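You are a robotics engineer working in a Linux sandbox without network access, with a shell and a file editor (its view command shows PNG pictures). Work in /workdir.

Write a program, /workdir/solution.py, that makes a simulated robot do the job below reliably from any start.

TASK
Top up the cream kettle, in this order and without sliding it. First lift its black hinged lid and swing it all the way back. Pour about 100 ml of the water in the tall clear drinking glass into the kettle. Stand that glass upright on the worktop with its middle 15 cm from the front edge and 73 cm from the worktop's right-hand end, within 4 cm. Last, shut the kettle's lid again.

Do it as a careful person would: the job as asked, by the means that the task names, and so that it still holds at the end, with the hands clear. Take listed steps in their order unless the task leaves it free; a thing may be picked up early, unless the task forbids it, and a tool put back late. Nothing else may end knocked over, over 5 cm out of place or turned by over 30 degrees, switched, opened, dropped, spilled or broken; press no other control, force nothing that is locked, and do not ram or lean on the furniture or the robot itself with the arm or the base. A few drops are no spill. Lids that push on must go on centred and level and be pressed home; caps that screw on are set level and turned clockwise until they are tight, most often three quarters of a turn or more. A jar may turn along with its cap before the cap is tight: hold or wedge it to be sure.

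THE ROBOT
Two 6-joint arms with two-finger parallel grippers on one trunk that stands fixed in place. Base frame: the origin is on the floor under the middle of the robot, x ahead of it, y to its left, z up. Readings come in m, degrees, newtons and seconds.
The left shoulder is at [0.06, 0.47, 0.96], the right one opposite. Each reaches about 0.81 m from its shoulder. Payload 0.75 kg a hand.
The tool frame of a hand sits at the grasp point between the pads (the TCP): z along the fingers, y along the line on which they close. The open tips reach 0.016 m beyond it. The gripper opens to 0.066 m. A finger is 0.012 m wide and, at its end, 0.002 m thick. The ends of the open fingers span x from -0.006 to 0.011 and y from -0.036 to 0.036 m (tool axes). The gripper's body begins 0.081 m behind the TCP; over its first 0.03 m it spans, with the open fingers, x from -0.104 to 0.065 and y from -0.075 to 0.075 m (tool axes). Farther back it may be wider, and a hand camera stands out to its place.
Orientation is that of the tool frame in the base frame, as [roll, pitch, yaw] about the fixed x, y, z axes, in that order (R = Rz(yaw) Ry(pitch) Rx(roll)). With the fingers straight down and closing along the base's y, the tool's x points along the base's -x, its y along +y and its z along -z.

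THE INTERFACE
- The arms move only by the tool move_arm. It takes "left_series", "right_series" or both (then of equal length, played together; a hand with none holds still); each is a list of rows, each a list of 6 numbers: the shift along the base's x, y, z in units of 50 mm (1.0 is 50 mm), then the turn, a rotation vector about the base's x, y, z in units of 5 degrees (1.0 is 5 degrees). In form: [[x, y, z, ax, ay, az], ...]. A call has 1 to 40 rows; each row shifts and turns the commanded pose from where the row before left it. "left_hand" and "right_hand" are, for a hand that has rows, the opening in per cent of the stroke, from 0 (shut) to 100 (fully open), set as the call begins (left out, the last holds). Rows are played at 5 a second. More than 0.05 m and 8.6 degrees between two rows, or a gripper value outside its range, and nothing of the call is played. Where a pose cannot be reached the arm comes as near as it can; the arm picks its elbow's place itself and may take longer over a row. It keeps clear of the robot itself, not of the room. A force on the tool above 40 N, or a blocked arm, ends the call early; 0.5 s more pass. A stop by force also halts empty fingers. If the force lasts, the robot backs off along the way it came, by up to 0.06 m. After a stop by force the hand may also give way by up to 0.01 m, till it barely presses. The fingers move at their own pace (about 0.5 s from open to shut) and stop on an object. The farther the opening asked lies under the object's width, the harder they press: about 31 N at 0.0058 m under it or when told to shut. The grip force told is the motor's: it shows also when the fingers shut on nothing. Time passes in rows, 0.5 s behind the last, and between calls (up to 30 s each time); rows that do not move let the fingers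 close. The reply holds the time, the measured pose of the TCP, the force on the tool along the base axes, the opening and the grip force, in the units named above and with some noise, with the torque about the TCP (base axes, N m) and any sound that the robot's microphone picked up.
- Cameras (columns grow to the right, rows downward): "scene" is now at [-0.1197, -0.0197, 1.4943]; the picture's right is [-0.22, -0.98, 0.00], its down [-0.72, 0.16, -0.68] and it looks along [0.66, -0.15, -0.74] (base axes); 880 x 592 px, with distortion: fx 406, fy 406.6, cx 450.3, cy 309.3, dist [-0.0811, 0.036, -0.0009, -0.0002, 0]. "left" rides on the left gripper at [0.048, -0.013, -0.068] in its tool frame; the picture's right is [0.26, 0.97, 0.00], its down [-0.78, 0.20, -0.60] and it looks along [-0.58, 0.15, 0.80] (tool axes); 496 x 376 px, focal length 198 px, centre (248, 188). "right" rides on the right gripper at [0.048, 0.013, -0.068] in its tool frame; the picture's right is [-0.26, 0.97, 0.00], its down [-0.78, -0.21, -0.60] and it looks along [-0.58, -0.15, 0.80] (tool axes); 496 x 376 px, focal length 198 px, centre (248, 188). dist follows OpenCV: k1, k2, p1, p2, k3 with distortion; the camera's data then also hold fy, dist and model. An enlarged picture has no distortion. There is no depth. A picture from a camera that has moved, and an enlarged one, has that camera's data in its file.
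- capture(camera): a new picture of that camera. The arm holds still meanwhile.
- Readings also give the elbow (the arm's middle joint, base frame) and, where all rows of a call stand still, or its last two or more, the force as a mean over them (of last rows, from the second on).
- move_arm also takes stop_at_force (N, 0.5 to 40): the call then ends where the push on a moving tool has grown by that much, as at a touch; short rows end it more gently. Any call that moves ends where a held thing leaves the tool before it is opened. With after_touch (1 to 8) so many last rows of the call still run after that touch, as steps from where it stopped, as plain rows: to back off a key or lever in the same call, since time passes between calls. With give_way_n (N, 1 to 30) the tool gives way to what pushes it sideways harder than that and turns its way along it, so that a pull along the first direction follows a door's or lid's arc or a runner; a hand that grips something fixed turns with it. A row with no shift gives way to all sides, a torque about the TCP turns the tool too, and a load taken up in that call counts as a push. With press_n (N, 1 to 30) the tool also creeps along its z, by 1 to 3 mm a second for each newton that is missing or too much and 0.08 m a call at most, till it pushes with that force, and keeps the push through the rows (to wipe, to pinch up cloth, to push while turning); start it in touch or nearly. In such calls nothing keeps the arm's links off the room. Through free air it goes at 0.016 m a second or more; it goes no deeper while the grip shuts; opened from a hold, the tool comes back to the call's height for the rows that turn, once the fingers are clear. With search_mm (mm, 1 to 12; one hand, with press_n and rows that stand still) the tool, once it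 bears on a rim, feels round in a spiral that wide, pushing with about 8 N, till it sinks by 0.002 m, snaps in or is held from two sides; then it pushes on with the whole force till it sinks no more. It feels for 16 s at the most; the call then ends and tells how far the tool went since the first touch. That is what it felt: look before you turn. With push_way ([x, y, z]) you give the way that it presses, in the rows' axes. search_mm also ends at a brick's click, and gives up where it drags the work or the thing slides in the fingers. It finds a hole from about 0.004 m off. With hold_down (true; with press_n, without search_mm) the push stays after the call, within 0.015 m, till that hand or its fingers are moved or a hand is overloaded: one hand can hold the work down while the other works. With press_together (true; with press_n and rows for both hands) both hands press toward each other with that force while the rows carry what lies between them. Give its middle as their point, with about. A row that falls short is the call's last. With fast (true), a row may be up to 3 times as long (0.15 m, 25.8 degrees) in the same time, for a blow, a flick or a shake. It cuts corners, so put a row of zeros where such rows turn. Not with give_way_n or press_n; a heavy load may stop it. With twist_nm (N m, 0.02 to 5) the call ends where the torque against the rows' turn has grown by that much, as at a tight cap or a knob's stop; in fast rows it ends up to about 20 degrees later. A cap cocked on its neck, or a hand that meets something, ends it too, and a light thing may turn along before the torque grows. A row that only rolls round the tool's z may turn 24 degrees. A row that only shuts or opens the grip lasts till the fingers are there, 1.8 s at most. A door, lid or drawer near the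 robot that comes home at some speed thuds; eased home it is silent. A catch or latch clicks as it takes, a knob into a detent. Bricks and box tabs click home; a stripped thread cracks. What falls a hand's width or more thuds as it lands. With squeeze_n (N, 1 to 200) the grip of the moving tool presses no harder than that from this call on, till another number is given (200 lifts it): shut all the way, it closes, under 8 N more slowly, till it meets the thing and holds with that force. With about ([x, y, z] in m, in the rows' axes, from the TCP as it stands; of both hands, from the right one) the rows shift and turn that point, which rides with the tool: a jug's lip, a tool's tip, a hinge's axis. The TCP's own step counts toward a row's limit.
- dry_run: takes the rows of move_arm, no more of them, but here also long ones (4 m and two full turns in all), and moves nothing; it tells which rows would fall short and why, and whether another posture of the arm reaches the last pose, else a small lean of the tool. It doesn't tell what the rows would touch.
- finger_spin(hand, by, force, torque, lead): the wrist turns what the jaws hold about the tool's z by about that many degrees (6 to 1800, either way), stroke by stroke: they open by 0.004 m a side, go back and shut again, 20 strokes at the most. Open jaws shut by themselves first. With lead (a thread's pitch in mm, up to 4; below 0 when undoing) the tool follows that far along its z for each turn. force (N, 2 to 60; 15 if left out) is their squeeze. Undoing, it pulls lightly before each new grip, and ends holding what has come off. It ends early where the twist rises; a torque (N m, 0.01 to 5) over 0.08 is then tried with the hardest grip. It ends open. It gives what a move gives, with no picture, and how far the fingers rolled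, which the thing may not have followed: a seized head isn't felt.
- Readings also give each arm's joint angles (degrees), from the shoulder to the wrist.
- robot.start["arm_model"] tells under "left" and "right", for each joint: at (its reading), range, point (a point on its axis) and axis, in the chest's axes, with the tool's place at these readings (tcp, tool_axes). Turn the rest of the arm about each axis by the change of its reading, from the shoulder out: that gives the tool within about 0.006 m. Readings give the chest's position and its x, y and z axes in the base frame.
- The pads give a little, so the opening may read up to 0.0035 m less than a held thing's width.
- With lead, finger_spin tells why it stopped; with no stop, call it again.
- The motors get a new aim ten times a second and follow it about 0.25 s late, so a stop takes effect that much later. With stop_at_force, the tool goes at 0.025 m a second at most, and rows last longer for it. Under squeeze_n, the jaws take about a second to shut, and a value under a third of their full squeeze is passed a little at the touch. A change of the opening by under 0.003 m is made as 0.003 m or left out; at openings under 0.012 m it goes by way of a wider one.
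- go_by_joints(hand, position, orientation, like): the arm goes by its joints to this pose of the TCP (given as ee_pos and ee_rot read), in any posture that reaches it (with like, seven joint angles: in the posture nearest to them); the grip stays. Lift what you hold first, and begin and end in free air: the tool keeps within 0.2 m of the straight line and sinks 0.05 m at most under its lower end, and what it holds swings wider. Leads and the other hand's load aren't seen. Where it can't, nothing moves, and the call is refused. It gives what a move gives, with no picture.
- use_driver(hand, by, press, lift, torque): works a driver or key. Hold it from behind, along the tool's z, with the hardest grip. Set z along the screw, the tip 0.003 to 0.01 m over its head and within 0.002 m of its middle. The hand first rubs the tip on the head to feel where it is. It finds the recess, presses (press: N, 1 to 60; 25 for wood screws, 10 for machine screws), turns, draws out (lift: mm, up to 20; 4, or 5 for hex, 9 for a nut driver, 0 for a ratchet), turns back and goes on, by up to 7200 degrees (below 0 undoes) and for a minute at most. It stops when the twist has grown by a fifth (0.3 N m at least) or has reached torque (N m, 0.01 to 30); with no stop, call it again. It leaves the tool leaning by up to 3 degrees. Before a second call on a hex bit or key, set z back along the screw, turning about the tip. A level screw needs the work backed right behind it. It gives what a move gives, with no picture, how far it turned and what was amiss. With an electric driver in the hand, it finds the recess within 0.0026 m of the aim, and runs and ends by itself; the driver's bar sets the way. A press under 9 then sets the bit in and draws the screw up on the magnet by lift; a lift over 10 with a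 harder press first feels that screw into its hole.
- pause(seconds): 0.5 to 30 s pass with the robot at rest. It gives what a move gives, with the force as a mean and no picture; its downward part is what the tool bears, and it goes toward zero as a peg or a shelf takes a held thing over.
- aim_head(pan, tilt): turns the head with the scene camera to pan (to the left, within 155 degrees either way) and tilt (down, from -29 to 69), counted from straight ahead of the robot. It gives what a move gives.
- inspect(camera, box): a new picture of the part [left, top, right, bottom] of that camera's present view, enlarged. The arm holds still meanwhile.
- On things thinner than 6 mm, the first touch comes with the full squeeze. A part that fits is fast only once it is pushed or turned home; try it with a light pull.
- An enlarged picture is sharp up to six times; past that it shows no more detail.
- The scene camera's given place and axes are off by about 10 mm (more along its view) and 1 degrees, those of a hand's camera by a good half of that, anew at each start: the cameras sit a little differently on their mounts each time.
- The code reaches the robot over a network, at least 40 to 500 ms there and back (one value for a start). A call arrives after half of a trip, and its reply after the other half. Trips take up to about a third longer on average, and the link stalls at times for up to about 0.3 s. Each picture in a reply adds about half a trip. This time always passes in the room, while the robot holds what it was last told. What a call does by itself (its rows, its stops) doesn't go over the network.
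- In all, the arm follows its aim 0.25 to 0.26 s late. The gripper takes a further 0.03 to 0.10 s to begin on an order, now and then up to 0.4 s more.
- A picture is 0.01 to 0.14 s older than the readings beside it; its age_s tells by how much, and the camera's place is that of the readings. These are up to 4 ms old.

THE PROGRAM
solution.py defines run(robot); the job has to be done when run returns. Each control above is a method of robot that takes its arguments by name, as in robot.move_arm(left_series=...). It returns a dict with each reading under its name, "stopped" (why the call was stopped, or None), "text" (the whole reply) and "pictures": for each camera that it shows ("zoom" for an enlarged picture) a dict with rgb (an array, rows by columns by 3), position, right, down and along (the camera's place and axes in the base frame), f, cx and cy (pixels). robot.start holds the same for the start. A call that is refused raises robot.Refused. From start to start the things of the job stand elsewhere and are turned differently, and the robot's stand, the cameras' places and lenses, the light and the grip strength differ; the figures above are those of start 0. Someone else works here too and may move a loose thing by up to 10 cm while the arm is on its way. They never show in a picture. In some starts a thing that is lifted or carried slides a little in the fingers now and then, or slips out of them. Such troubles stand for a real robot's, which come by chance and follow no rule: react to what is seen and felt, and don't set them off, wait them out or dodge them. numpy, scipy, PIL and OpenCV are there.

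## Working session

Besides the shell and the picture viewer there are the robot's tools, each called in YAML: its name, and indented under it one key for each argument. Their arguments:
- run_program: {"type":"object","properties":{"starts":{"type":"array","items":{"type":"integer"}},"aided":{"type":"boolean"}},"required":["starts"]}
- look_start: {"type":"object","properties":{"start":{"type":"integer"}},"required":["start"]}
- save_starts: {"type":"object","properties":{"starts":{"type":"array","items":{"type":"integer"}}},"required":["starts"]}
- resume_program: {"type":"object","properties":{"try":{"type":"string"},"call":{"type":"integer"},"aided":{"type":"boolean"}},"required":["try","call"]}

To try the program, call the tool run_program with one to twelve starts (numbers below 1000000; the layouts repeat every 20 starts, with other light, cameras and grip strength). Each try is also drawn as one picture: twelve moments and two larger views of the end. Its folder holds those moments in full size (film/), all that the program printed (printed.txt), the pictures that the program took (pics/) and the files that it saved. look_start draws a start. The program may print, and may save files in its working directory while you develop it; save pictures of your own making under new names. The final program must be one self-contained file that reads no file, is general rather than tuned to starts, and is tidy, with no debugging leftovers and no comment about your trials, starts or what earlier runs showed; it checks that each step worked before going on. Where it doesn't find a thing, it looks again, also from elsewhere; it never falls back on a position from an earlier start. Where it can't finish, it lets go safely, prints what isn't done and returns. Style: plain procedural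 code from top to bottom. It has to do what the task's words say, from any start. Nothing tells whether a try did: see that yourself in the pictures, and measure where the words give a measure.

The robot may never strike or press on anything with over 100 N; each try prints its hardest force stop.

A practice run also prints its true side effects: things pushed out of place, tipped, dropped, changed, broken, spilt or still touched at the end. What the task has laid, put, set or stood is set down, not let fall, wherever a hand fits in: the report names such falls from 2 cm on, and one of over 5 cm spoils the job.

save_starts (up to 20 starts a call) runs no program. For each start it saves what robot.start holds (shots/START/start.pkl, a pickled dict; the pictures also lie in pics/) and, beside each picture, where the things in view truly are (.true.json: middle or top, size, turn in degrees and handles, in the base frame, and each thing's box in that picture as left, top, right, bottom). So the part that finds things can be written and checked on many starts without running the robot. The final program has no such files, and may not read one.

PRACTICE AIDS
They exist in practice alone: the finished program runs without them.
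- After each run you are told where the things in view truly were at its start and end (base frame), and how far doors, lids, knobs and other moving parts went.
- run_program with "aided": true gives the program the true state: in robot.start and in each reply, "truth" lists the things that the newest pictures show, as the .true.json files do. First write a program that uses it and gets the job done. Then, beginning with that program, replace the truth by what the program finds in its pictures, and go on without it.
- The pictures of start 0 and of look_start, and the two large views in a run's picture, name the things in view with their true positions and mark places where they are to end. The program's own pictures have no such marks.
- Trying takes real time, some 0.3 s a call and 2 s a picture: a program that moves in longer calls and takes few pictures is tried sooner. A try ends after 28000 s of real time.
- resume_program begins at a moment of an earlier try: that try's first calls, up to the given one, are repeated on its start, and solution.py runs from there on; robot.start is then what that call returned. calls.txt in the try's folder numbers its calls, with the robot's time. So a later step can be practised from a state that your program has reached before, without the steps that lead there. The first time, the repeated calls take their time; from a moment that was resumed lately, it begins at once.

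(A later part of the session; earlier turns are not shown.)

```bash
cd /workdir && cat src/d_find.py
```

```text
# ---------------------------------------------------------------- finding things in pictures

def remounted(cam, error):
    """The head camera with the error of its mount, a shift and a turn in its own axes, made good."""
    A = camera_axes(cam)
    return with_pose(cam, cam["position"] + A @ error[:3], A @ rotation(error[3:]))


def top_view(cam, xs, ys, channels=(0, 1, 2)):
    """The picture as seen from straight above the worktop; rows go along x, columns along y."""
    return sample(shades(cam, 0.6, channels), project(cam, grid(xs, ys, [WORKTOP_Z]).reshape(len(xs), len(ys), 3)))


def worktop_corner(cam):
    """The front edge, a dark band between the orange cupboards and the top, and the right end."""
    xs, ys = np.arange(0.1, 0.55, 0.002), np.arange(-0.3, 0.2, 0.005)
    light = np.ma.median(np.ma.masked_invalid(top_view(cam, xs, ys)), 1)
    orange = np.ma.median(np.ma.masked_invalid(top_view(cam, xs, ys, [0]) - top_view(cam, xs, ys, [2])), 1)
    band = (light[20:] - light[16:-4] + light[:-20] - light[4:-16] + 3 * (orange[:-20] - orange[20:])).filled(0)
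    k = band.argmax() + 10
    k += (light[k + 2:k + 22] - light[k:k + 20]).argmax() + 1
    edge = xs[k] - 0.015
    xs, ys = edge + np.arange(0.03, 0.25, 0.004), np.arange(-0.85, -0.3, 0.002)
    light = np.ma.median(np.ma.masked_invalid(top_view(cam, xs, ys)), 0)
    orange = np.ma.median(np.ma.masked_invalid(top_view(cam, xs, ys, [0]) - top_view(cam, xs, ys, [2])), 0)
    step = (light[6:] - light[:-6] + 2 * (orange[6:] - orange[:-6])).filled(0)
    return (edge, ys[step.argmax() + 3]) if band.max() > 0.4 and step.max() > 0.15 else None


def head_mount_error(cams):
    """The error of the head camera's mount under which its pictures of the worktop agree."""
    xs, ys = np.arange(0.3, 0.7, 0.002), np.arange(-0.55, 0.6, 0.002)
    tops = [top_view(cam, xs, ys) for cam in cams]
    grain = [np.uint8(np.clip(128 + 500 * np.nan_to_num(v - cv2.GaussianBlur(v, (0, 0), 4)), 0, 255)) for v in tops]
    matches = []
    for i in range(len(cams)):
        both = cv2.erode(np.uint8(np.isfinite(tops[i] + tops[i - 1])), np.ones((41, 41)), borderValue=0)
        here = cv2.goodFeaturesToTrack(grain[i], 400, 0.002, 10, mask=both)
        if here is not None:
            there, tracked, _ = cv2.calcOpticalFlowPyrLK(grain[i], grain[i - 1], here, None)
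            matches.append([(cam, (np.c_[[xs[0], ys[0]] + 0.002 * px[:, 0, ::-1], np.full(len(px), WORKTOP_Z)]
                                   - cam["position"])[tracked[:, 0] > 0] @ camera_axes(cam))
                            for cam, px in ((cams[i], here), (cams[i - 1], there))])

    def misses(error, slack):
        out = [error / spread]
        for (first, a), (second, b) in matches:
            first, second = remounted(first, error), remounted(second, error)
            ray = a @ camera_axes(first).T
            seen = (first["position"] + ray * (WORKTOP_Z - first["position"][2]) / ray[:, 2:]
                    - second["position"]) @ camera_axes(second)
            out.append((seen[:, :2] / seen[:, 2:] - b[:, :2] / b[:, 2:]).ravel() * second["f"] / slack)
        return np.concatenate(out)

    error, spread = np.zeros(6), np.array([0.01, 0.01, 0.015, 1, 1, 1])
    for slack in (3, 1, 0.4, 0.25):
        error = least_squares(misses, error, loss="cauchy", x_scale=spread, args=(slack,)).x
    return error


def likely_places(cam, room, shape, height, step, count):
    """The best few places on the worktop for a round shape at this height, best first."""
    shifts = grid(np.arange(0.02, 0.4, step), np.arange(-0.06, 0.06, step), [0])
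    middles = [np.array([room["edge"], y, WORKTOP_Z + height]) for y in room["end"] + np.arange(0.06, 1.0, 0.12)]
    scores = np.concatenate([search(cam, shape, np.r_[m, 0, 0, 0, 0], shifts, step) for m in middles])
    places = np.concatenate([m + shifts for m in middles])
    found = []
    for _ in range(count):
        found.append(places[scores.argmax()])
        scores[np.linalg.norm(places - found[-1], axis=1) < 0.04] = -np.inf
    return found


def kettle_in_zoom(cam, top):
    """The kettle's placing near this place of its mouth, and the share of its outline that shows."""
    x = np.r_[top, 0, 0, 0, 0]
    x = fit(cam, jug_shape, x, x, [0.02, 0.02, 0.004, 10, 0.4, 0.4, 1], (0.012, 0.006, 0.003))[0]
    yaws = np.arange(-180, 180, 4)
    scores = np.array([[search(cam, fittings_shape, np.r_[x[:3], yaw, x[4:6], lid], np.zeros((1, 3)), 0.004)[0]
                        for yaw in yaws] for lid in (0, LID_OPEN)]).max(0)
    peaks = [k for k in np.argsort(-scores) if scores[k] >= np.roll(scores, 3 - k)[:7].max()]
    fits = [fit(cam, kettle_shape, np.r_[x[:3], yaw, x[4:6], lid], np.r_[top, yaw, 0, 0, lid],
                [0.02, 0.02, 0.004, 10, 0.4, 0.4, 8 if lid else 0.01], (0.012, 0.008, 0.005, 0.003, 0.002))
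            for yaw in yaws[peaks[:3]] for lid in (0, LID_OPEN)]
    x, borne_out = max(fits, key=lambda f: np.nansum(f[1] - 0.5))
    return x, share(borne_out)


def around(cam, place, span, step, distances):
    """Shifts within the span across the line of sight to this place, at these distances along it."""
    ahead = unit(place - cam["position"])
    across = unit(np.cross(ahead, Z))
    sideways = np.arange(-span, span + 1e-6, step)
    return grid(sideways, sideways, distances) @ [across, np.cross(ahead, across), ahead]


def without_arms(cam, balls):
    """The enlarged picture with an arm masked: all that is black near its balls, and its grey forearm."""
    light = cv2.GaussianBlur(cam["rgb"].mean(2).astype(np.float32), (0, 0), 2)
    near, forearm = np.zeros((2, *light.shape), np.uint8)
    for middle, radius in balls:
        if (middle - cam["position"]) @ cam["along"] > 0.1:
            centre, scale = [int(v) for v in project(cam, middle)], pixels_per_metre(cam, middle[None])
            cv2.circle(near, centre, int((radius + 0.02) * scale), 1, -1)
            if radius >= FOREARM_R:
                cv2.circle(forearm, centre, int(radius * scale), 1, -1)
    dark = near * (light < 0.5 * np.percentile(light, 70))
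    dark = cv2.dilate(cv2.erode(dark, np.ones((11, 11))), np.ones((23, 23)))
    return {**cam, "mask": dark + forearm > 0, "shades": {}}


def rim_in_zoom(cam, expected, span, lean):
    """The placing of a glass whose rim lies within the span of the expected one, and leans from it
    by about so many degrees; and the share of the rim that shows. The picture says little of its distance."""
    shifts = around(cam, expected[:3], span, 0.001, [0])
    x = shifted(expected, shifts[search(cam, rim_shape, expected, shifts, 0.001).argmax()])
    x, borne_out = fit(cam, rim_shape, x, x, [0.0015] * 3 + [1, lean, lean, 1], (0.003, 0.002, 0.0015, 0.001))
    return x, share(borne_out)


def water_in_zoom(cam, x, lean, depths):
    """How far below the rim of the upright glass x the water lies, and the share of its edge that shows."""
    across = unit(np.cross(x[:3] - cam["position"], Z))
    down = -axes_of(x)[:, 2]
    shifts = grid(np.linspace(-0.002, 0.002, 9) * lean, np.arange(*depths, 0.001)) @ [across, down]
    x = np.r_[x[:6], 0]
    x[6] = shifts[search(cam, water_shape, x, shifts, 0.001, 0.2).argmax()] @ down
    x, borne_out = fit(cam, glass_shape, x, x, [0.003] * 3 + [1, lean, lean, 0.05], (0.004, 0.003, 0.002, 0.001))
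    return x, share(np.split(borne_out, 2)[1])


def rings_shown(borne_out):
    return sum(share(ring) for ring in np.split(borne_out, 2))


def glass_from_hand(cam, expected, span, lean):
    """Fits a glass whose water level is known to a hand camera's picture. Either ring is sought
    first, and then the glass is swayed about that ring till the other one fits too."""
    shifts = around(cam, expected[:3], span, 0.0015, np.linspace(-span, span, 11))
    leanings = [shifted(expected, np.r_[0, 0, 0, tip]) for tip in grid(*[[-1.3 * lean, 0, 1.3 * lean]] * 2)]
    sways = grid(np.linspace(-span, span, 7) / 2, *[np.linspace(-2.4, 2.4, 21) * lean] * 2, [0])
    nearer, tips = sways[:, :1], sways[:, 1:]
    spread, fits = [span] * 3 + [1, lean, lean], []
    for ring, below in ((rim_shape, 0), (water_shape, expected[6])):
        scores = np.array([search(cam, ring, x, shifts, 0.0015, 0.25) for x in leanings])
        k, i = np.unravel_index(scores.argmax(), scores.shape)
        x = fit(cam, ring, shifted(leanings[k], shifts[i]), expected, spread + [1e-4], (0.003, 0.002))[0]
        middle = x[:3] - axes_of(x)[:, 2] * below
        x = np.r_[middle + axes_of(expected)[:, 2] * below, expected[3:]]
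        moves = np.c_[nearer * unit(middle - cam["position"]) + np.cross(np.radians(tips), x[:3] - middle), tips]
        scores = search(cam, glass_shape, x, moves, 0.0015, 0.25) - (tips ** 2).sum(1) / lean ** 2 / 2
        x = shifted(x, moves[scores.argmax()])
        fits.append(fit(cam, glass_shape, x, expected, spread + [0.002], (0.004, 0.003, 0.002, 0.001)))
    return max(fits, key=lambda f: rings_shown(f[1]))


def glass_in_fingers(cam, last, pads):
    """The placing of a held glass, which may have slid since it was last seen. It has to lie between
    the pads, and the farther it seems to have gone, the better the picture has to bear that out."""
    guesses = ((0, 0.003, 0.5), (0.004, 0.006, 1.5), (0.016, 0.009, 2), (0.032, 0.012, 3), (0.056, 0.015, 4))
    fits = []
    for slide, span, lean in guesses:
        x, borne_out = glass_from_hand(cam, shifted(last, -axes_of(last)[:, 2] * slide), span, lean)
        doubt, least = (14, 10) if np.linalg.norm((x - last)[:3]) > 0.01 else (4 * bool(slide), 5)
        if not slide or np.linalg.norm(np.cross(pads - x[:3], axes_of(x)[:, 2])) < 0.009:
            fits.append((support(borne_out) - doubt, x if support(borne_out) > least else last))
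        if fits[0][0] > 12:
            break
    dbg('supports', [round(float(f[0])) for f in fits])
    return max(fits, key=lambda f: f[0])[1]


def nominal_mount(hand):
    """Where the hand camera should sit in the tool frame, and its axes there."""
    side = INWARD[hand]
    right = unit([-0.2588 * side, 0.9659, 0])
    along = unit([-0.5760, -0.1543 * side, 0.8027])
    along = unit(along - right * (along @ right))
    return np.array([0.0475, 0.0131 * side, -0.0678]), np.stack([right, np.cross(along, right), along], 1)


def hand_mount(hand, picture):
    """The hand camera's true place and axes in the tool frame, from the open fingers in its
    picture, and the share of their edges that bears this out."""
    place, axes = nominal_mount(hand)
    cam = with_pose({**picture, "shades": {}}, place, axes)
    expected = np.r_[place * [1, 0, 1], 0, 0, 0, 0]
    shifts = grid(*[np.arange(-0.024, 0.0241, 0.002)] * 3)
    x = shifted(expected, shifts[search(cam, finger_shape, expected, shifts, 0.002, 0.6).argmax()])
    x, borne_out = fit(cam, finger_shape, x, expected, [0.005] * 3 + [0.4] * 4, (0.004, 0.002, 0.001))
    return expected[:3] + axes_of(x).T @ (place - x[:3]), axes_of(x).T @ axes, share(borne_out)


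def from_hand(hand, picture, mount):
    """A hand camera's picture with its true mount, and with the open fingers masked."""
    place, axes = nominal_mount(hand)
    R = camera_axes(picture) @ axes.T
    tcp = picture["position"] - R @ place
    cam = with_pose(picture, tcp + R @ mount[0], R @ mount[1])
    finger = np.array([[.0115, .0347, .018], [-.002, .032, .018], [-.025, .037, -.05], [-.02, .09, -.05],
                       [.03, .07, -.045], [.021, .048, -.02]])
    mask = np.zeros(picture["rgb"].shape[:2], np.uint8)
    for s in (1, -1):
        cv2.fillPoly(mask, [np.int32(project(cam, tcp + finger * [1, s, 1] @ R.T))], 1)
    return {**cam, "mask": mask > 0, "shades": {}}


def kettle_from_hand(cam, expected, last):
    """The kettle's placing as a hand camera sees it, and the share of its outline that shows.
    It is sought near where it last seemed to be, and all round the expected placing."""
    shifts, fits = grid(*[np.arange(-0.044, 0.0441, 0.004)] * 3), []
    leanings = [shifted(expected, np.r_[0, 0, 0, tip]) for tip in [np.zeros(3), *grid(*[[-3, 3]] * 3)]]
    for x in [last] + [shifted(x, shifts[search(cam, kettle_shape, x, shifts, 0.004).argmax()]) for x in leanings]:
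        for size in (1, 0.5):
            moves = DICE.normal(size=(2000, 6)) * np.repeat([0.003, 2], 3) * size
            x = shifted(x, moves[search(cam, kettle_shape, x, moves, 0.003 * size).argmax()])
        fits.append(fit(cam, kettle_shape, x, expected, [0.02] * 3 + [3.5] * 3 + [0.01], (0.008, 0.005, 0.003, 0.002)))
    x, borne_out = max(fits, key=lambda f: support(f[1]))
    return x, share(borne_out)
```

```bash
cd /workdir && cat src/f_job.py
```

```text
# ---------------------------------------------------------------- the steps of the job

HEAD_POSES = ((-10, 38), (-25, 45), (10, 45), (-15, 28))


def calibrate_hand(bot, hand):
    """Finds how the hand camera is mounted, turning the hand till its fingers show against a light ground."""
    mounts = [hand_mount(hand, bot["robot"].start["pictures"][hand])]
    while mounts[-1][2] < 0.85 and len(mounts) < 4:
        here, R = pose(bot, hand)
        follow(bot, hand, here + Z * 0.01, turn(Z, 25 * INWARD[hand]) @ R)
        mounts.append(hand_mount(hand, call(bot, "capture", camera=hand)["pictures"][hand]))
    dbg('mount', hand, [((m[0] - nominal_mount(hand)[0]).round(4), round(float(m[2]), 2)) for m in mounts])
    return max(mounts, key=lambda mount: mount[2])


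def survey(bot, room):
    """Calibrates the head camera and finds the worktop's corner."""
    cams = [aim_head(bot, *aim) for aim in ((15, 56), (-25, 56), HEAD_POSES[0])]
    bot["head"] = head_mount_error(cams)
    bot["view"] = remounted(cams[2], bot["head"])
    corner = worktop_corner(remounted(cams[1], bot["head"]))
    for aim in HEAD_POSES:
        corner = corner or worktop_corner(aim_head(bot, aim[0] - 10, aim[1] + 15))
    if not corner:
        raise Trouble("the worktop's corner was not found")
    dbg('corner', corner, 'head', bot['head'])
    room.update(edge=corner[0], end=corner[1], eye=bot["view"]["position"])


def views(bot):
    """A new picture, and then more from other head poses for as long as they are asked for."""
    yield head_picture(bot)
    for aim in HEAD_POSES[::-1]:
        yield aim_head(bot, *aim)


def find_kettle(bot, room):
    bot["heard"] = ""
    for view in views(bot):
        for top in likely_places(view, room, jug_shape, RIM_Z, 0.005, 2):
            zoom = head_zoom(bot, top - Z * 0.05, 0.18)
            x, shown = kettle_in_zoom(zoom, top)
            dbg('kettle', x, shown, pic=(zoom, kettle_shape, x))
            if shown > 0.55:
                room.update(kettle=np.r_[x[:2], WORKTOP_Z], yaw=x[3], lid=min(round(x[6]), LID_OPEN))
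                return
    raise Trouble("the kettle was not found")


def find_glass(bot, room):
    for view in views(bot):
        for rim in likely_places(view, room, rim_shape, GLASS_H, 0.002, 3):
            zoom = head_zoom(bot, rim - Z * 0.06, 0.1)
            x, rim_shown = rim_in_zoom(zoom, np.r_[rim, 0, 0, 0, 0], 0.006, 0.5)
            x, water_shown = water_in_zoom(zoom, x, 0.5, (0.02, GLASS_H - FLOOR_H))
            dbg('glass', x, rim_shown, water_shown, volume_at(x[6]), pic=(zoom, glass_shape, x))
            if rim_shown > 0.5 and water_shown > 0.4:
                foot = np.r_[x[:2], WORKTOP_Z]
                room.update(glass=foot, stood=foot, depth=x[6])
                return
    raise Trouble("the glass was not found")


def kettle_placing(room):
    return np.r_[room["kettle"] + Z * RIM_Z, room["yaw"], 0, 0, room["lid"]]


def check_kettle(bot, room, hand):
    """Makes sure that the kettle still stands where it was, and that its lid has not fallen."""
    expected = kettle_placing(room)
    zoom = without_arms(head_zoom(bot, expected[:3] - Z * 0.05, 0.18), balls_of(bot, hand))
    x, borne_out = fit(zoom, kettle_shape, expected, expected, [0.005] * 3 + [3, 0.4, 0.4, 3], (0.006, 0.003, 0.002))
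    dbg('kettle check', x - expected, share(borne_out), share(borne_out[-42:]), pic=({**zoom, 'rgb': zoom['rgb'] * np.where(zoom['mask'][..., None], [1, .5, .5], 1)}, kettle_shape, x))
    shown, moved = np.nanmean(np.r_[borne_out, 1, 1, 1]), np.linalg.norm((x - expected)[:2])
    if shown < 0.33 or moved > 0.008 or "click" in bot["heard"]:
        raise Trouble("the kettle is not as it was")


def arm_error(hand, posture, looks, expected):
    """What has to be added to the arm's read poses so that all its looks show the kettle where it is.
    A look holds the tool's read place and axes, and the kettle's placing as it was seen."""
    p, R, seen, axes = (np.array(part) for part in zip(*[(*look, axes_of(look[2])) for look in looks]))
    spread = np.repeat([0.8, 2.5, 0.005, 0.7], 3)

    def misses(error):
        true_p, true_R = displaced(hand, posture, p, R, error)
        turned = true_R @ flip(R)
        return np.r_[error / spread / 2, (true_p + apply(turned, seen[:, :3] - p) - expected[:3]).ravel() / 0.001,
                     turn_between(axes_of(expected), turned @ axes).ravel() / 0.6]

    return least_squares(misses, np.zeros(12), loss="soft_l1", x_scale=spread).x


def rehearse_swing(bot, room, hand, option, posture):
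    """Takes the open hand backward along the first part of the lid's swing, clear of the kettle,
    and learns the arm's error from looks at the kettle on the way."""
    expected, looks, error = kettle_placing(room), [], np.zeros(12)
    seen = expected
    p, R = aloof(*knob_path(room, option, np.linspace(45, 0, 13)))
    travel(bot, room, hand, (p[0], R[0]), posture, 100)
    check_kettle(bot, room, hand)
    for k in range(0, len(p), 4):
        if k:
            follow(bot, hand, *displaced(hand, posture, p[k - 3:k + 1], R[k - 3:k + 1], -error), 0.012, 4.0)
        cam = hand_picture(bot, hand)
        seen, shown = kettle_from_hand(cam, expected, seen)
        if shown > 0.6:
            looks.append((*pose(bot, hand), seen))
            error = arm_error(hand, posture, looks, expected)
        dbg('knob look', hand, 45 - 3.75 * k, shown, offset_of(bot, hand, seen, expected)[0], turn_between(np.eye(3), offset_of(bot, hand, seen, expected)[1]), joints(bot, hand), pic=(cam, kettle_shape, seen))
    if shown <= 0.6:
        raise Trouble("the kettle is not where it was")
    dbg('arm error', error, [((displaced(hand, posture, l[0], l[1], error)[0] + displaced(hand, posture, l[0], l[1], error)[1] @ l[1].T @ (l[2][:3] - l[0]) - expected[:3]) * 1000).round(1) for l in looks])
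    return error


def open_lid(bot, room):
    """Lifts the lid by its knob and swings it back, in short steps that each make up for the last.
    The arc takes on the lid's true radius and bears lightly on the hinge, so as not to lift the kettle.
    The hand stops just short of the lid's stop, onto which the lid then sinks."""
    hand, option, posture = choose_hand(room, plan_opening)
    error = rehearse_swing(bot, room, hand, option, posture)
    angles = np.r_[0, 2.5, 5, 9, np.linspace(15, LID_OPEN - 1.5, 10)]
    p, R = displaced(hand, posture, *knob_path(room, option, angles), -error)
    settle(bot, hand, p[0], R[0], (2, 1, 2.5))
    set_grip(bot, hand, 0)
    dbg('knob grip', width(bot, hand), (pose(bot, hand)[0] - p[0]) @ R[0] * 1000, option)
    if not 0.017 < width(bot, hand) < 0.03:
        raise Trouble("the lid's knob was missed")
    p = p + R @ ((pose(bot, hand)[0] - p[0]) @ R[0])
    outward = turn(Y, angles) @ unit(KNOB - HINGE) @ turn(Z, room["yaw"]).T
    for k in range(1, len(p)):
        follow(bot, hand, p[k], R[k], 0.005, 3.0)
        if angles[k] > 20:
            p = p + outward * ((pose(bot, hand)[0] - p[k]) @ outward[k] - 0.0004)
    set_grip(bot, hand, 100)
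    room["lid"] = LID_OPEN
    here, R = pose(bot, hand)
    follow(bot, hand, here - R[:, 2] * 0.06 + R[:, 0] * 0.025, R)
    fold(bot, room, hand)


def shut_lid(bot, room):
    """Tips the lid forward with the fingertips, which cannot drag the kettle, till it sinks shut."""
    hand, option, posture = choose_hand(room, plan_shutting)
    p, R = sweep_path(room, option)
    travel(bot, room, hand, (p[0], R[0]), posture, 0)
    check_kettle(bot, room, hand)
    follow(bot, hand, p, R, 0.007)
    room["lid"] = 0
    dbg('shut', hand, option, bot['heard'])
    fold(bot, room, hand)


def azimuth_at(room, grip, foot):
    score, azimuth = (part[grip[2], 0] for part in side_access(room, *grip[:2], foot[None]))
    if not np.isfinite(score):
        raise Trouble("the glass's place is out of reach")
    return azimuth


def take_glass(bot, room, grip):
    """Lines the open fingers up with the standing glass, grips it and lifts it."""
    hand, foot = grip[0], room["glass"]
    azimuth = azimuth_at(room, grip, foot)
    p, R = side_path(foot, azimuth)
    travel(bot, room, hand, (p[0], R[0]), grip[2], 100)
    expected = np.r_[foot + Z * GLASS_H, 0, 0, 0, room["depth"]]
    seen = expected
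    for k, span, lean, least in ((1, 0.033, 4, 0.85), (1, 0.009, 1, 0.5), (2, 0.009, 1, 0.5)):
        cam = hand_picture(bot, hand)
        seen, borne_out = glass_from_hand(cam, np.r_[seen[:6], expected[6]], span, lean)
        off, turned = offset_of(bot, hand, seen, expected)
        dbg('glass look', hand, rings_shown(borne_out), off, turn_between(np.eye(3), turned), seen[6], pic=(cam, glass_shape, seen))
        if rings_shown(borne_out) < least:
            raise Trouble("the glass is not where it was")
        settle(bot, hand, p[k] + off, turned @ R[k], (3, 1, 3), 4 if k == 1 else 2)
    dbg('at glass', (pose(bot, hand)[0] - p[2] - off) @ R[2], bot['now'][hand + '_ft_force'])
    set_grip(bot, hand, 0)
    dbg('glass grip', width(bot, hand), bot['now'][hand + '_grasp_force'])
    if not holds_glass(bot, hand):
        raise Trouble("the glass was missed")
    here, R = pose(bot, hand)
    bot.update(grip=grip, seen=side_hold(), hold=side_hold())
    check_hold(bot, room)
    bot["hold"] = R.T @ (foot - here), R.T @ turn(Z, azimuth)
    look_at_held_glass(bot, standing=True)
    room["glass"] = None
    follow(bot, hand, here + Z * LIFT, R, 0.008)


def holds_glass(bot, hand):
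    return 0.05 < width(bot, hand) < 0.0645


def glass_pose(bot, key="hold"):
    """The held glass's foot and axes. "hold" is how it lies in the tool frame once the head camera
    has made good the arm's error, "seen" how the hand's own camera sees it there."""
    p, R = pose(bot, bot["grip"][0])
    return p + R @ bot[key][0], R @ bot[key][1]


def held_placing(bot, key, depth):
    foot, axes = glass_pose(bot, key)
    return np.r_[foot + axes[:, 2] * GLASS_H, 0, swing_between(Z, axes[:, 2])[:2], depth]


def move_hold(bot, key, old, new):
    """Moves the glass in the tool frame as from one placing to another."""
    (p, R), (foot, axes) = pose(bot, bot["grip"][0]), glass_pose(bot, key)
    swing = rotation(swing_between(axes_of(old)[:, 2], axes_of(new)[:, 2]))
    bot[key] = R.T @ (new[:3] + swing @ (foot - old[:3]) - p), R.T @ swing @ axes


def check_hold(bot, room):
    """Looks at the glass with the hand's camera and allows for a slide in the fingers.
    Returns how far its foot has slid since the last look."""
    hand, before = bot["grip"][0], bot["seen"][0]
    if not holds_glass(bot, hand):
        raise Trouble("the glass slipped out")
    cam = hand_picture(bot, hand)
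    last = held_placing(bot, "seen", room["depth"])
    x = glass_in_fingers(cam, last, pose(bot, hand)[0])
    dbg('in fingers', hand, 0, 0, (x - last) * [1000, 1000, 1000, 1, 1, 1, 1000], width(bot, hand), pic=(cam, glass_shape, x))
    if (np.abs(x - last)[:6] > [0.003] * 3 + [2] * 3).any():
        for key in ("seen", "hold"):
            move_hold(bot, key, last, x)
    return np.linalg.norm(bot["seen"][0] - before)


def look_at_held_glass(bot, standing=False):
    """Measures with the head camera where the upright glass is. Its distance follows from its height
    while it stands, and from the place of its axis if it has slid far unnoticed."""
    hand, expected = bot["grip"][0], held_placing(bot, "hold", 0)
    zoom = without_arms(head_zoom(bot, expected[:3] - Z * 0.04, 0.115), balls_of(bot, hand))
    far_off = (Z, ["hold"]) if standing else (X + Y, ["hold", "seen"])
    for span, least, known, keys in ((0.025, 0.55, Z * standing, ["hold"]), (0.06, 0.7, *far_off)):
        x, shown = rim_in_zoom(zoom, expected, span, 0.1 if standing else 2)
        sight = x[:3] - zoom["position"]
        x[:3] += sight * ((expected - x)[:3] @ (known * sight)) / (sight @ (known * sight) + 1e-9)
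        dbg('held', hand, span, (x - expected)[:3] * 1000, (x - expected)[4:6], shown, pic=(zoom, rim_shape, x))
        if shown > least:
            for key in keys:
                move_hold(bot, key, expected, x)
            return


def carry(bot, room, end):
    """Takes the glass to where this tool pose has it. The hold is checked now and then while the glass
    is low over the worktop, and before and after each stretch on which it is not."""
    hand, (foot, axes) = bot["grip"][0], bot["hold"]
    p, R = plan_route(room, hand, posture_of(bot, hand), pose(bot, hand), end, loaded_balls(bot["hold"]),
                      balls_of(bot, OTHER[hand]), foot)
    feet, axes = p + R @ foot, R @ axes
    low = (feet[:, 2] < WORKTOP_Z + 0.07) & (feet[:, 0] > room["edge"] - GLASS_R)
    legs = np.cumsum(np.linalg.norm(np.diff(p, axis=0), axis=1) * low[1:]) // 0.12 + np.cumsum(low[1:] != low[:-1])
    dbg('carry', (feet - [room['edge'], 0, WORKTOP_Z])[::8].round(2).tolist(), np.unique(legs, return_counts=True)[1])
    for leg in np.unique(legs):
        k = np.flatnonzero(legs == leg) + 1
        follow(bot, hand, *carrying(bot["hold"], feet[k], axes[k]), 0.02)
        if check_hold(bot, room) > 0.015:
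            raise Trouble("the glass has slid in the fingers")
    look_at_held_glass(bot)


def set_down(bot, room):
    """Lowers the glass till the worktop stops it, where that was expected or else twice running, and lets go."""
    hand = bot["grip"][0]
    for again in range(10):
        here, R = pose(bot, hand)
        play(bot, hand, here - Z * 0.019, R, 0.003, 2.0, stop_at_force=7)
        sunk, foot = here[2] - pose(bot, hand)[0][2], glass_pose(bot)[0]
        dbg('down', sunk, foot[2] - WORKTOP_Z, bot['now'][hand + '_ft_force'])
        if abs(foot[2] - WORKTOP_Z) < 0.005 or (again and sunk < 0.003):
            room["glass"] = np.r_[foot[:2], WORKTOP_Z]
            let_go(bot, hand)
            return
    raise Trouble("the glass did not meet the worktop")


def put_glass(bot, room, foot):
    """Stands the glass on the worktop, lets go and takes the hand away. A stop on the way down does
    not break this off, since set_down feels for the worktop from wherever the hand has got to."""
    hand = bot["grip"][0]
    axes = turn(Z, azimuth_at(room, bot["grip"], foot))
    carry(bot, room, carrying(bot["hold"], foot + Z * LIFT, axes))
    play(bot, hand, *carrying(bot["hold"], foot + Z * 0.02, axes), 0.008, 4.0)
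    look_at_held_glass(bot)
    play(bot, hand, *carrying(bot["hold"], foot + Z * 0.005, axes), 0.004, 2.0, stop_at_force=22)
    dbg('near', pose(bot, hand)[0] - carrying(bot["hold"], foot, axes)[0], bot['now'][hand + '_ft_force'])
    set_down(bot, room)
    fold(bot, room, hand)


def let_go(bot, hand):
    """Opens the hand and draws it straight back."""
    set_grip(bot, hand, 100)
    bot["grip"] = None
    here, R = pose(bot, hand)
    follow(bot, hand, here - turn(Z, bearing(R[:, 2]))[:, 0] * 0.06 + Z * 0.01, R, 0.01)


def poured(room):
    return room["full"] - volume_at(room["depth"])


def pour(bot, room):
    """Tilts the glass over the kettle till only so much can stay in it, and rights it again.
    After a pour that fell short, it aims for somewhat more."""
    hand = bot["grip"][0]
    option = plan_pour(room, bot["grip"], bot["hold"])[1]
    if option is None:
        raise Trouble("the kettle cannot be reached with the glass")
    dbg('pour plan', 0, option)
    carry(bot, room, [part[0] for part in pour_path(room, bot["hold"], option, [0])])
    check_kettle(bot, room, hand)
    tilt = tilt_that_leaves(room["full"] - POUR_ML - (POUR_ML - poured(room)) * room["pours"] / 2) + POUR_LAG
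    brim = min(tilt_that_leaves(volume_at(room["depth"])), tilt) - 6
    try:
        follow(bot, hand, *pour_path(room, bot["hold"], option, np.linspace(0, brim, 20)), 0.02, 5.0)
        follow(bot, hand, *pour_path(room, bot["hold"], option, np.linspace(brim, tilt, 8)), 0.004, 1.0)
        dbg('pouring', tilt, pic=(head_zoom(bot, room['kettle'] + Z * .2, .18), None, None))
        call(bot, "pause", seconds=2.0)
        dbg('tilt', tilt, 'reached', np.degrees(np.arccos(glass_pose(bot)[1][2, 2])), bot['heard'])
        room.update(pours=room["pours"] + 1, depth=depth_of(room["full"] - POUR_ML))
    finally:
        tilt = np.degrees(np.arccos(glass_pose(bot)[1][2, 2]))
        follow(bot, hand, *pour_path(room, bot["hold"], option, np.linspace(tilt, 0, 24)[1:]), 0.02, 5.0)
    check_hold(bot, room)


def next_step(bot, room):
    """Looks round and does what is due. Returns True once nothing is left to do."""
    find_kettle(bot, room)
    find_glass(bot, room)
    room.setdefault("full", volume_at(room["depth"]))
    to_pour = poured(room) < ENOUGH_ML and room["pours"] < 3
    dbg('STEP poured', poured(room), 'lid', room['lid'], 'to goal', room['glass'] - goal_of(room))
    if to_pour and not room["lid"]:
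        open_lid(bot, room)
    elif to_pour and room["lid"] < LID_OPEN - 4:
        shut_lid(bot, room)
    elif to_pour or np.linalg.norm(room["glass"] - goal_of(room)) > 0.02:
        grip, foot = plan_carry(room, to_pour)
        place = plan_carry(room, False, grip)[1] if foot is None else foot
        take_glass(bot, room, grip)
        if foot is None:
            pour(bot, room)
        put_glass(bot, room, place)
    elif room["lid"]:
        shut_lid(bot, room)
    else:
        return True


def nearest_place(bot, room):
    """Where the held glass can soonest be stood."""
    (hand, way, posture), feet = bot["grip"], np.vstack([free_places(room)[0], room["stood"]])
    access = side_access(room, hand, way, feet)[0][posture]
    return feet[(0.003 * access - np.linalg.norm((feet - glass_pose(bot)[0])[:, :2], axis=1)).argmax()]


def clear_hands(bot, room):
    """After a step that broke off: stands a held glass down, as a last resort right where it is,
    and takes both hands out of the way."""
    if bot["grip"] and holds_glass(bot, bot["grip"][0]):
        check_hold(bot, room)
        foot = nearest_place(bot, room)
        if room["troubles"] > PATIENCE and np.linalg.norm((glass_pose(bot)[0] - foot)[:2]) < 0.03:
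            set_down(bot, room)
        else:
            put_glass(bot, room, foot)
    for hand in HANDS:
        if not is_folded(bot, hand):
            let_go(bot, hand)
            dbg('recover', pic=(head_picture(bot), None, None))
            here, R = pose(bot, hand)
            follow(bot, hand, here + Z * np.clip(WORKTOP_Z + 0.26 - here[2], 0.01, 0.16), R, 0.02)
            fold(bot, room, hand)


def left_undone(room):
    if "full" not in room:
        return "nothing was done"
    placed = room["glass"] is not None and np.linalg.norm(room["glass"] - goal_of(room)) < 0.035
    faults = ((poured(room) < ENOUGH_ML, f"only {max(poured(room), 0):.0f} ml are poured"),
              (not placed, "the glass is not at its place"), (room["lid"], "the lid is not shut"))
    return "; ".join(text for wrong, text in faults if wrong)


def run(robot):
    bot = {"robot": robot, "now": robot.start, "heard": "", "head": np.zeros(6), "grip": None,
           "play": {hand: np.zeros(6) for hand in HANDS}}
    room = {"lid": 0.0, "glass": None, "pours": 0, "troubles": 0}
    for steps_left in range(20, -1, -1):
        try:
            if "mount" not in bot:
                survey(bot, room)
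                bot["mount"] = {hand: calibrate_hand(bot, hand) for hand in HANDS}
            if "kettle" in room:
                clear_hands(bot, room)
            if not steps_left or room["troubles"] > PATIENCE or next_step(bot, room):
                break
        except Trouble as trouble:
            dbg('TROUBLE', trouble, pic=(head_picture(bot), None, None))
            print(f"Trying again: {trouble}.")
            room["troubles"] += 1
            if room["troubles"] > PATIENCE + 3:
                break
    print(f"Not finished: {left_undone(room)}." if left_undone(room) else f"Done: {poured(room):.0f} ml poured.")
```

```bash
cd /workdir && cat src/e_move.py; cat dev/w133.py; cat dev/lib.py; cat dev/ed.py
```

```text
# ---------------------------------------------------------------- moving and looking

def call(bot, name, **arguments):
    """Calls the robot, and keeps its readings and what it heard."""
    try:
        reply = getattr(bot["robot"], name)(**arguments)
    except bot["robot"].Refused as refusal:
        raise Trouble(f"{name} was refused: {refusal}") from refusal
    bot["now"] = {**bot["now"], **reply}
    bot["heard"] += "".join(line for line in reply["text"].splitlines() if "heard" in line)
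    return reply


def pose(bot, hand):
    return (np.array(bot["now"][hand + "_ee_pos"]),
            Rotation.from_euler("xyz", bot["now"][hand + "_ee_rot"], degrees=True).as_matrix())


def joints(bot, hand):
    return np.delete(bot["now"][hand + "_joint angles"], 2)


def posture_of(bot, hand):
    return int(joints(bot, hand)[4] < 0)


def width(bot, hand):
    return bot["now"][hand + "_gripper_width"]


def against_friction(bot, hand, p, R):
    """The path with each joint sent ahead by its play wherever it turns back, and by its sag."""
    q, _, wrist, _ = arm_joints(hand, p, R)
    q, held_out = q[posture_of(bot, hand)], np.linalg.norm((wrist - SHOULDER[hand])[:, :2], axis=1)
    p, R, first = p.copy(), R.copy(), bot["play"][hand]
    for k in range(1, len(p)):
        bot["play"][hand] = np.clip(bot["play"][hand] + np.clip((q[k] - q[k - 1]) / 0.03, -1, 1), -1, 1)
        lead = JOINT_PLAY * (bot["play"][hand] - first)
        lead[1] -= SHOULDER_SAG * (held_out[k] - held_out[0])
        plain, ahead = arm_pose(hand, q[k]), arm_pose(hand, q[k] + lead)
        p[k], R[k] = p[k] + ahead[0] - plain[0], ahead[1] @ plain[1].T @ R[k]
    return p, R


def play(bot, hand, p, R, speed, rate, **options):
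    """Takes the tool from where it is through the poses, easing in and out. speed and rate are the
    metres and degrees that a row may have; near its full stretch the arm bends and straightens more
    slowly, which keeps the friction down. Returns why it was stopped, or None."""
    here, axes = pose(bot, hand)
    p, R = np.vstack([here, p]), np.concatenate([axes[None], np.reshape(R, (-1, 3, 3))])
    shifts, turns = np.diff(p, axis=0), turn_between(R[:-1], R[1:])
    spare = reach_to_spare(hand, p, R)
    bending = np.abs(np.diff(spare)) / np.maximum((np.minimum(spare[:-1], spare[1:]) - 0.035) / 4, 0.003)
    effort = np.max([np.linalg.norm(shifts, axis=1) / speed, np.linalg.norm(turns, axis=1) / rate, bending], 0) + 1e-6
    count = int(effort.sum()) + 3
    pace = np.minimum(np.minimum(np.arange(count) + 1, count - np.arange(count)), 3)
    pace = np.r_[0, pace, [0] * min(count // 5, 3)]
    at = np.interp(np.cumsum(pace) / pace.sum() * effort.sum(), np.cumsum(np.r_[0, effort]), np.arange(len(p)))
    k = np.minimum(at.astype(int), len(shifts) - 1)
    part = (at - k)[:, None]
    P, Q = against_friction(bot, hand, p[k] + part * shifts[k], rotation(part * turns[k]) @ R[k])
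    rows = np.hstack([np.diff(P, axis=0) / 0.05, turn_between(Q[:-1], Q[1:]) / 5])
    for first in range(0, len(rows), 40):
        stopped = call(bot, "move_arm", **{hand + "_series": rows[first:first + 40].tolist()}, **options)["stopped"]
        if stopped:
            bot["play"][hand] = np.array([0, 1, 1, 0, 0, 0.0])
            return stopped
    dbg_move(bot, hand, here, axes, p[-1], R[-1])


def follow(bot, hand, p, R, speed=0.03, rate=6.0):
    """The same for a move that has to reach its end."""
    stopped = play(bot, hand, p, R, speed, rate)
    if stopped:
        raise Trouble(f"the {hand} arm was stopped: {stopped}")
    if np.linalg.norm(pose(bot, hand)[0] - np.reshape(p, (-1, 3))[-1]) > 0.035:
        raise Trouble(f"the {hand} arm did not get where it was sent")


def settle(bot, hand, p, R, within=(3, 3, 3), tries=4, speed=0.012):
    """Goes to the pose, to within so many millimetres along each of the tool's axes."""
    for _ in range(tries):
        here, axes = pose(bot, hand)
        if (1000 * np.abs((p - here) @ R) < within).all() and np.linalg.norm(turn_between(axes, R)) < 1.5:
            break
        follow(bot, hand, p, R, speed, 4.0)


def set_grip(bot, hand, opening):
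    call(bot, "move_arm", **{hand + "_series": [[0.0] * 6] * 4, hand + "_hand": opening})


def balls_of(bot, hand):
    """The arm as it stands, as a list of middles and radii."""
    return list(zip(*arm_balls(hand, *pose(bot, hand), hand_balls(width(bot, hand)))))


def go_by_joints(bot, hand, q):
    p, R = arm_pose(hand, q)
    bot["play"][hand] = np.clip(bot["play"][hand] + q - joints(bot, hand), -1, 1)
    call(bot, "go_by_joints", hand=hand, position=p.tolist(), like=np.insert(q, 2, 0).tolist(),
         orientation=Rotation.from_matrix(R).as_euler("xyz", degrees=True).tolist())


def travel(bot, room, hand, end, posture, opening):
    """Moves an empty hand through free air to the pose. If its wrist has to be set another way for
    that, this is done first with the arm folded; where there is no direct way, by a straight wrist."""
    set_grip(bot, hand, opening)
    wanted = folded(arm_joints(hand, *end)[0][posture])
    if np.abs(wanted - joints(bot, hand))[3:].max() > 60 or wanted[4] * joints(bot, hand)[4] < 0:
        fold(bot, room, hand)
        try:
            go_by_joints(bot, hand, wanted)
        except Trouble:
            dbg('REFUSED', joints(bot, hand), wanted)
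            for q in (folded(joints(bot, hand)), wanted):
                go_by_joints(bot, hand, np.r_[q[:4], 8 * np.sign(q[4]), q[5]])
            go_by_joints(bot, hand, wanted)
    fly(bot, room, hand, end)


def fly(bot, room, hand, end):
    p, R = plan_route(room, hand, posture_of(bot, hand), pose(bot, hand), end, hand_balls(width(bot, hand)),
                      balls_of(bot, OTHER[hand]))
    follow(bot, hand, p[1:], R[1:])


def is_folded(bot, hand):
    return np.abs(folded(joints(bot, hand)) - joints(bot, hand)).max() < 25


def fold(bot, room, hand):
    """Takes an empty hand up and back, clear of the work and of the head camera's view."""
    if not is_folded(bot, hand):
        fly(bot, room, hand, arm_pose(hand, folded(joints(bot, hand))))


def head_picture(bot):
    bot["view"] = remounted(call(bot, "capture", camera="scene")["pictures"]["scene"], bot["head"])
    return bot["view"]


def aim_head(bot, pan, tilt):
    call(bot, "aim_head", pan=float(pan), tilt=float(tilt))
    return head_picture(bot)


def head_zoom(bot, place, reach):
    """An enlarged picture of all within the reach of this place."""
    for _ in range(2):
        view = bot["view"]
        middle, half = project(view, place), reach * pixels_per_metre(view, place[None])
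        size = np.array(view["rgb"].shape[1::-1])
        if (middle > half).all() and (middle < size - half).all():
            break
        way = unit(place - view["position"])
        aim_head(bot, bearing(way), np.clip(-np.degrees(np.arcsin(way[2])), -25, 65))
    box = np.r_[np.maximum(middle - half, 0), np.minimum(middle + half, size)]
    return remounted(call(bot, "inspect", camera="scene", box=[int(v) for v in box])["pictures"]["zoom"], bot["head"])


def hand_picture(bot, hand):
    return from_hand(hand, call(bot, "capture", camera=hand)["pictures"][hand], bot["mount"][hand])


def offset_of(bot, hand, seen, expected):
    """How far the tool's read place lies from its true one, and the turn from its true axes to its
    read ones, given where its camera sees a thing whose true placing is the expected one."""
    turned = axes_of(seen) @ axes_of(expected).T
    here = pose(bot, hand)[0]
    return here - expected[:3] - turned.T @ (here - seen[:3]), turned
exec(open('/workdir/dev/lib.py').read())
D='runs/031_start133/pics/'
L=lambda n:{**load(D+n),'shades':{}}
head=head_mount_error([L(n) for n in('002_scene','004_scene','006_scene')]); print(head)
def tcp(pic):
    place,axes=nominal_mount('right'); R=camera_axes(pic)@axes.T
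    return pic['position']-R@place,R
mount=hand_mount('right',L('000_right')); print(mount[2])
z=remounted(L('075_zoom'),head); x,s=rim_in_zoom(z,np.r_[.413,-.167,1.06,0,0,0,0],.025,.1); sight=x[:3]-z['position']; rim=x[:3]+sight*(1.06-x[2])/sight[2]; print('standing rim',rim,s)
p,R=tcp(L('074_right')); hold=R.T@(rim-p); up=R.T@Z; print('hold',hold)
ims=[]
for a,b in (('091','092'),('098','099'),('103','104'),('126','127')):
    p,R=tcp(L(a+'_right')); e=np.r_[p+R@hold,0,swing_between(Z,R@up)[:2],0]
    z=remounted(L(b+'_zoom'),head); x,s=rim_in_zoom(z,e,.025,2); sight=x[:3]-z['position']
    print(a,'expected',e,'seen',x,s)
    ims.append(show(z,rim_shape,x))
last=None
for a in ('074','079','082','084','086','089','091','096','098','101','126'):
    pic=L(a+'_right'); p,R=tcp(pic); cam=from_hand('right',pic,mount)
    if last is None: f,ax=side_hold()
    foot,axes=p+R@f,R@ax
    last=np.r_[foot+axes[:,2]*GLASS_H,0,swing_between(Z,axes[:,2])[:2],float(sys.argv[1])]
    x=glass_in_fingers(cam,last,p); print(a,(x-last)*[1000,1000,1000,1,1,1,1000])
    if (np.abs(x-last)[:6]>[.003]*3+[2]*3).any():
        sw=rotation(swing_between(axes_of(last)[:,2],axes_of(x)[:,2])); f,ax=R.T@(x[:3]+sw@(foot-last[:3])-p),R.T@sw@axes
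    if a in('089','091','096','126'): ims.append(show(cam,glass_shape,x))
tile(ims,4,400)
import sys,json,time,glob,os,pickle
from PIL import Image
for _f in sorted(glob.glob('/workdir/src/[a-e]_*.py')): exec(compile(open(_f).read(),_f,'exec'))
np.set_printoptions(suppress=True,precision=4,linewidth=200)
def load(path):
    path=path.replace('.png','').replace('.json','')
    p=json.load(open(path+'.json'))
    for k in ('position','right','down','along','dist'):
        if k in p: p[k]=np.array(p[k],float)
    p['rgb']=np.array(Image.open(path+'.png').convert('RGB'))
    return p
def show(cam,shape,x,ok=None,im=None,crop=None,size=1.3):
    if im is None: im=np.clip(255*(cam['rgb']/255)**0.7,0,255).astype(np.uint8)
    P,uv,n,shows,line=outline(cam,shape,x)
    for k,a in enumerate(uv):
        if not shows[k] or not np.all(np.abs(a)<5000): continue
        c=(255,255,0) if ok is None else (0,0,255) if np.isnan(ok[k]) else (0,255,0) if ok[k] else (255,0,0)
        cv2.circle(im,tuple(np.round(a*16).astype(int)),int(size*16),c,-1,cv2.LINE_AA,4)
    if crop:
        c=(uv.min(0)+uv.max(0))/2; h=(uv.max(0)-uv.min(0)).max()*crop/2
        im=cv2.warpAffine(im,np.array([[200/h,0,200-c[0]*200/h],[0,200/h,200-c[1]*200/h]]),(400,400))
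    return im
def tile(ims,cols,w,labels=None):
    ims=[cv2.resize(i,(w,int(i.shape[0]*w/i.shape[1])),interpolation=cv2.INTER_AREA) for i in ims]; h=max(i.shape[0] for i in ims)
    W=np.zeros((h*((len(ims)+cols-1)//cols),w*cols,3),np.uint8)
    for k,i in enumerate(ims):
        if labels: cv2.putText(i,str(labels[k]),(3,14),0,.45,(255,255,0),1,cv2.LINE_AA)
        W[(k//cols)*h:(k//cols)*h+i.shape[0],(k%cols)*w:(k%cols+1)*w]=i
    Image.fromarray(W).save('/workdir/pics/z.png')
def room_of(T):
    g=lambda n:[t for t in T if t['name']==n][0]
    top=g('deep worktop')['top']
    return dict(kettle=np.r_[g('kettle lid')['centre'][:2],.91]-.004*turn(Z,g('kettle')['yaw'])[:,0],yaw=g('kettle')['yaw'],glass=np.r_[g('tall glass')['centre'][:2],.91],edge=top[0]-.38,end=top[1]-.7,lid=0,troubles=0)
def true_room(s): return room_of(json.load(open(f'/workdir/shots/{s%20}/pics/000_scene.true.json'))['things'])
def dbg(*a,pic=None): print('   ',*[round(float(v),2) if isinstance(v,(float,np.floating)) else v for v in a])
def sub(f,a,b,n=1):
    s=open(f).read(); assert s.count(a)==n,(f,a,s.count(a)); open(f,'w').write(s.replace(a,b))
def swap(f,name,new):
    import re
    s=open(f).read(); i=s.index('\ndef '+name+'(')+1; m=re.search(r'\n\n\n(def |# ---|[A-Z_]+ =)',s[i:]); j=i+m.start()+1 if m else len(s)
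    open(f,'w').write(s[:i]+new.strip('\n')+'\n'+s[j:])
A,B,C,D,E,F=['/workdir/src/'+n for n in ('a_head.py','b_plan.py','c_vision.py','d_find.py','e_move.py','f_job.py')]
```

```bash
cd /workdir && ls runs/042_start323/pics/*.png | xargs -n1 basename | tr '\n' ' '; echo; sed -n 60,130p runs/042_start323/calls.txt | cut -c1-170; cat runs/042_start323/printed.txt
```

```text
000_left.png 000_right.png 000_scene.png 002_scene.png 004_scene.png 006_scene.png 007_scene.png 008_zoom.png 009_scene.png 010_zoom.png 015_zoom.png 016_right.png 018_right.png 021_right.png 023_right.png 049_scene.png 050_zoom.png 051_scene.png 052_zoom.png 058_right.png 062_right.png 064_right.png 068_right.png 069_zoom.png 073_right.png 075_right.png 078_right.png 079_zoom.png 080_zoom.png 087_right.png 090_right.png 092_right.png 095_right.png 096_zoom.png 098_zoom.png 107_scene.png 108_zoom.png 109_scene.png 110_zoom.png 115_right.png 117_right.png 120_right.png 123_right.png 124_zoom.png 128_right.png 130_right.png 132_right.png 134_right.png 137_right.png 139_right.png 140_zoom.png 142_zoom.png 149_scene.png 150_zoom.png 151_scene.png 152_zoom.png 156_left.png 160_left.png 164_left.png 167_left.png 168_zoom.png 172_left.png 173_zoom.png 175_zoom.png 182_scene.png 183_zoom.png 184_scene.png 185_zoom.png 189_zoom.png 193_scene.png 194_zoom.png 195_scene.png 196_zoom.png 
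60 96.4 s capture
61 99.9 s move_arm
62 99.9 s capture
63 103.4 s move_arm
64 103.5 s capture
65 104.7 s inspect
66 105.0 s inspect
67 109.3 s move_arm
68 114.8 s move_arm
69 117.4 s pause
70 122.2 s move_arm
71 122.2 s capture
72 126.2 s move_arm
73 126.2 s capture
74 129.8 s move_arm
75 129.8 s capture
76 133.3 s move_arm
77 133.3 s capture
78 134.5 s inspect
79 136.0 s move_arm
80 136.1 s inspect
81 138.6 s move_arm
82 140.2 s move_arm
83 141.5 s move_arm
84 142.9 s move_arm
85 145.4 s move_arm
86 149.9 s move_arm
87 149.9 s capture
88 150.1 s inspect
89 151.2 s capture
90 151.6 s inspect
91 155.7 s move_arm
92 159.5 s go_by_joints
93 163.8 s move_arm
94 163.9 s capture
95 167.9 s move_arm
96 167.9 s capture
97 169.4 s move_arm
98 169.4 s capture
99 171.6 s move_arm
100 173.4 s move_arm
101 173.4 s capture
102 173.8 s inspect
103 175.8 s move_arm
104 180.0 s move_arm
105 180.0 s capture
106 182.5 s move_arm
107 182.6 s capture
108 184.5 s move_arm
109 184.6 s capture
110 188.5 s move_arm
111 188.6 s capture
112 191.8 s move_arm
113 191.8 s capture
114 194.8 s move_arm
115 194.8 s capture
116 196.0 s inspect
117 197.5 s move_arm
118 197.5 s inspect
119 198.8 s move_arm
120 201.7 s move_arm
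121 203.2 s move_arm
122 205.8 s move_arm
123 213.0 s move_arm
124 213.0 s capture
125 213.2 s inspect
126 214.4 s capture
127 214.8 s inspect
128 216.5 s move_arm
129 218.8 s go_by_joints
130 222.3 s move_arm
Done: 86 ml poured.
```

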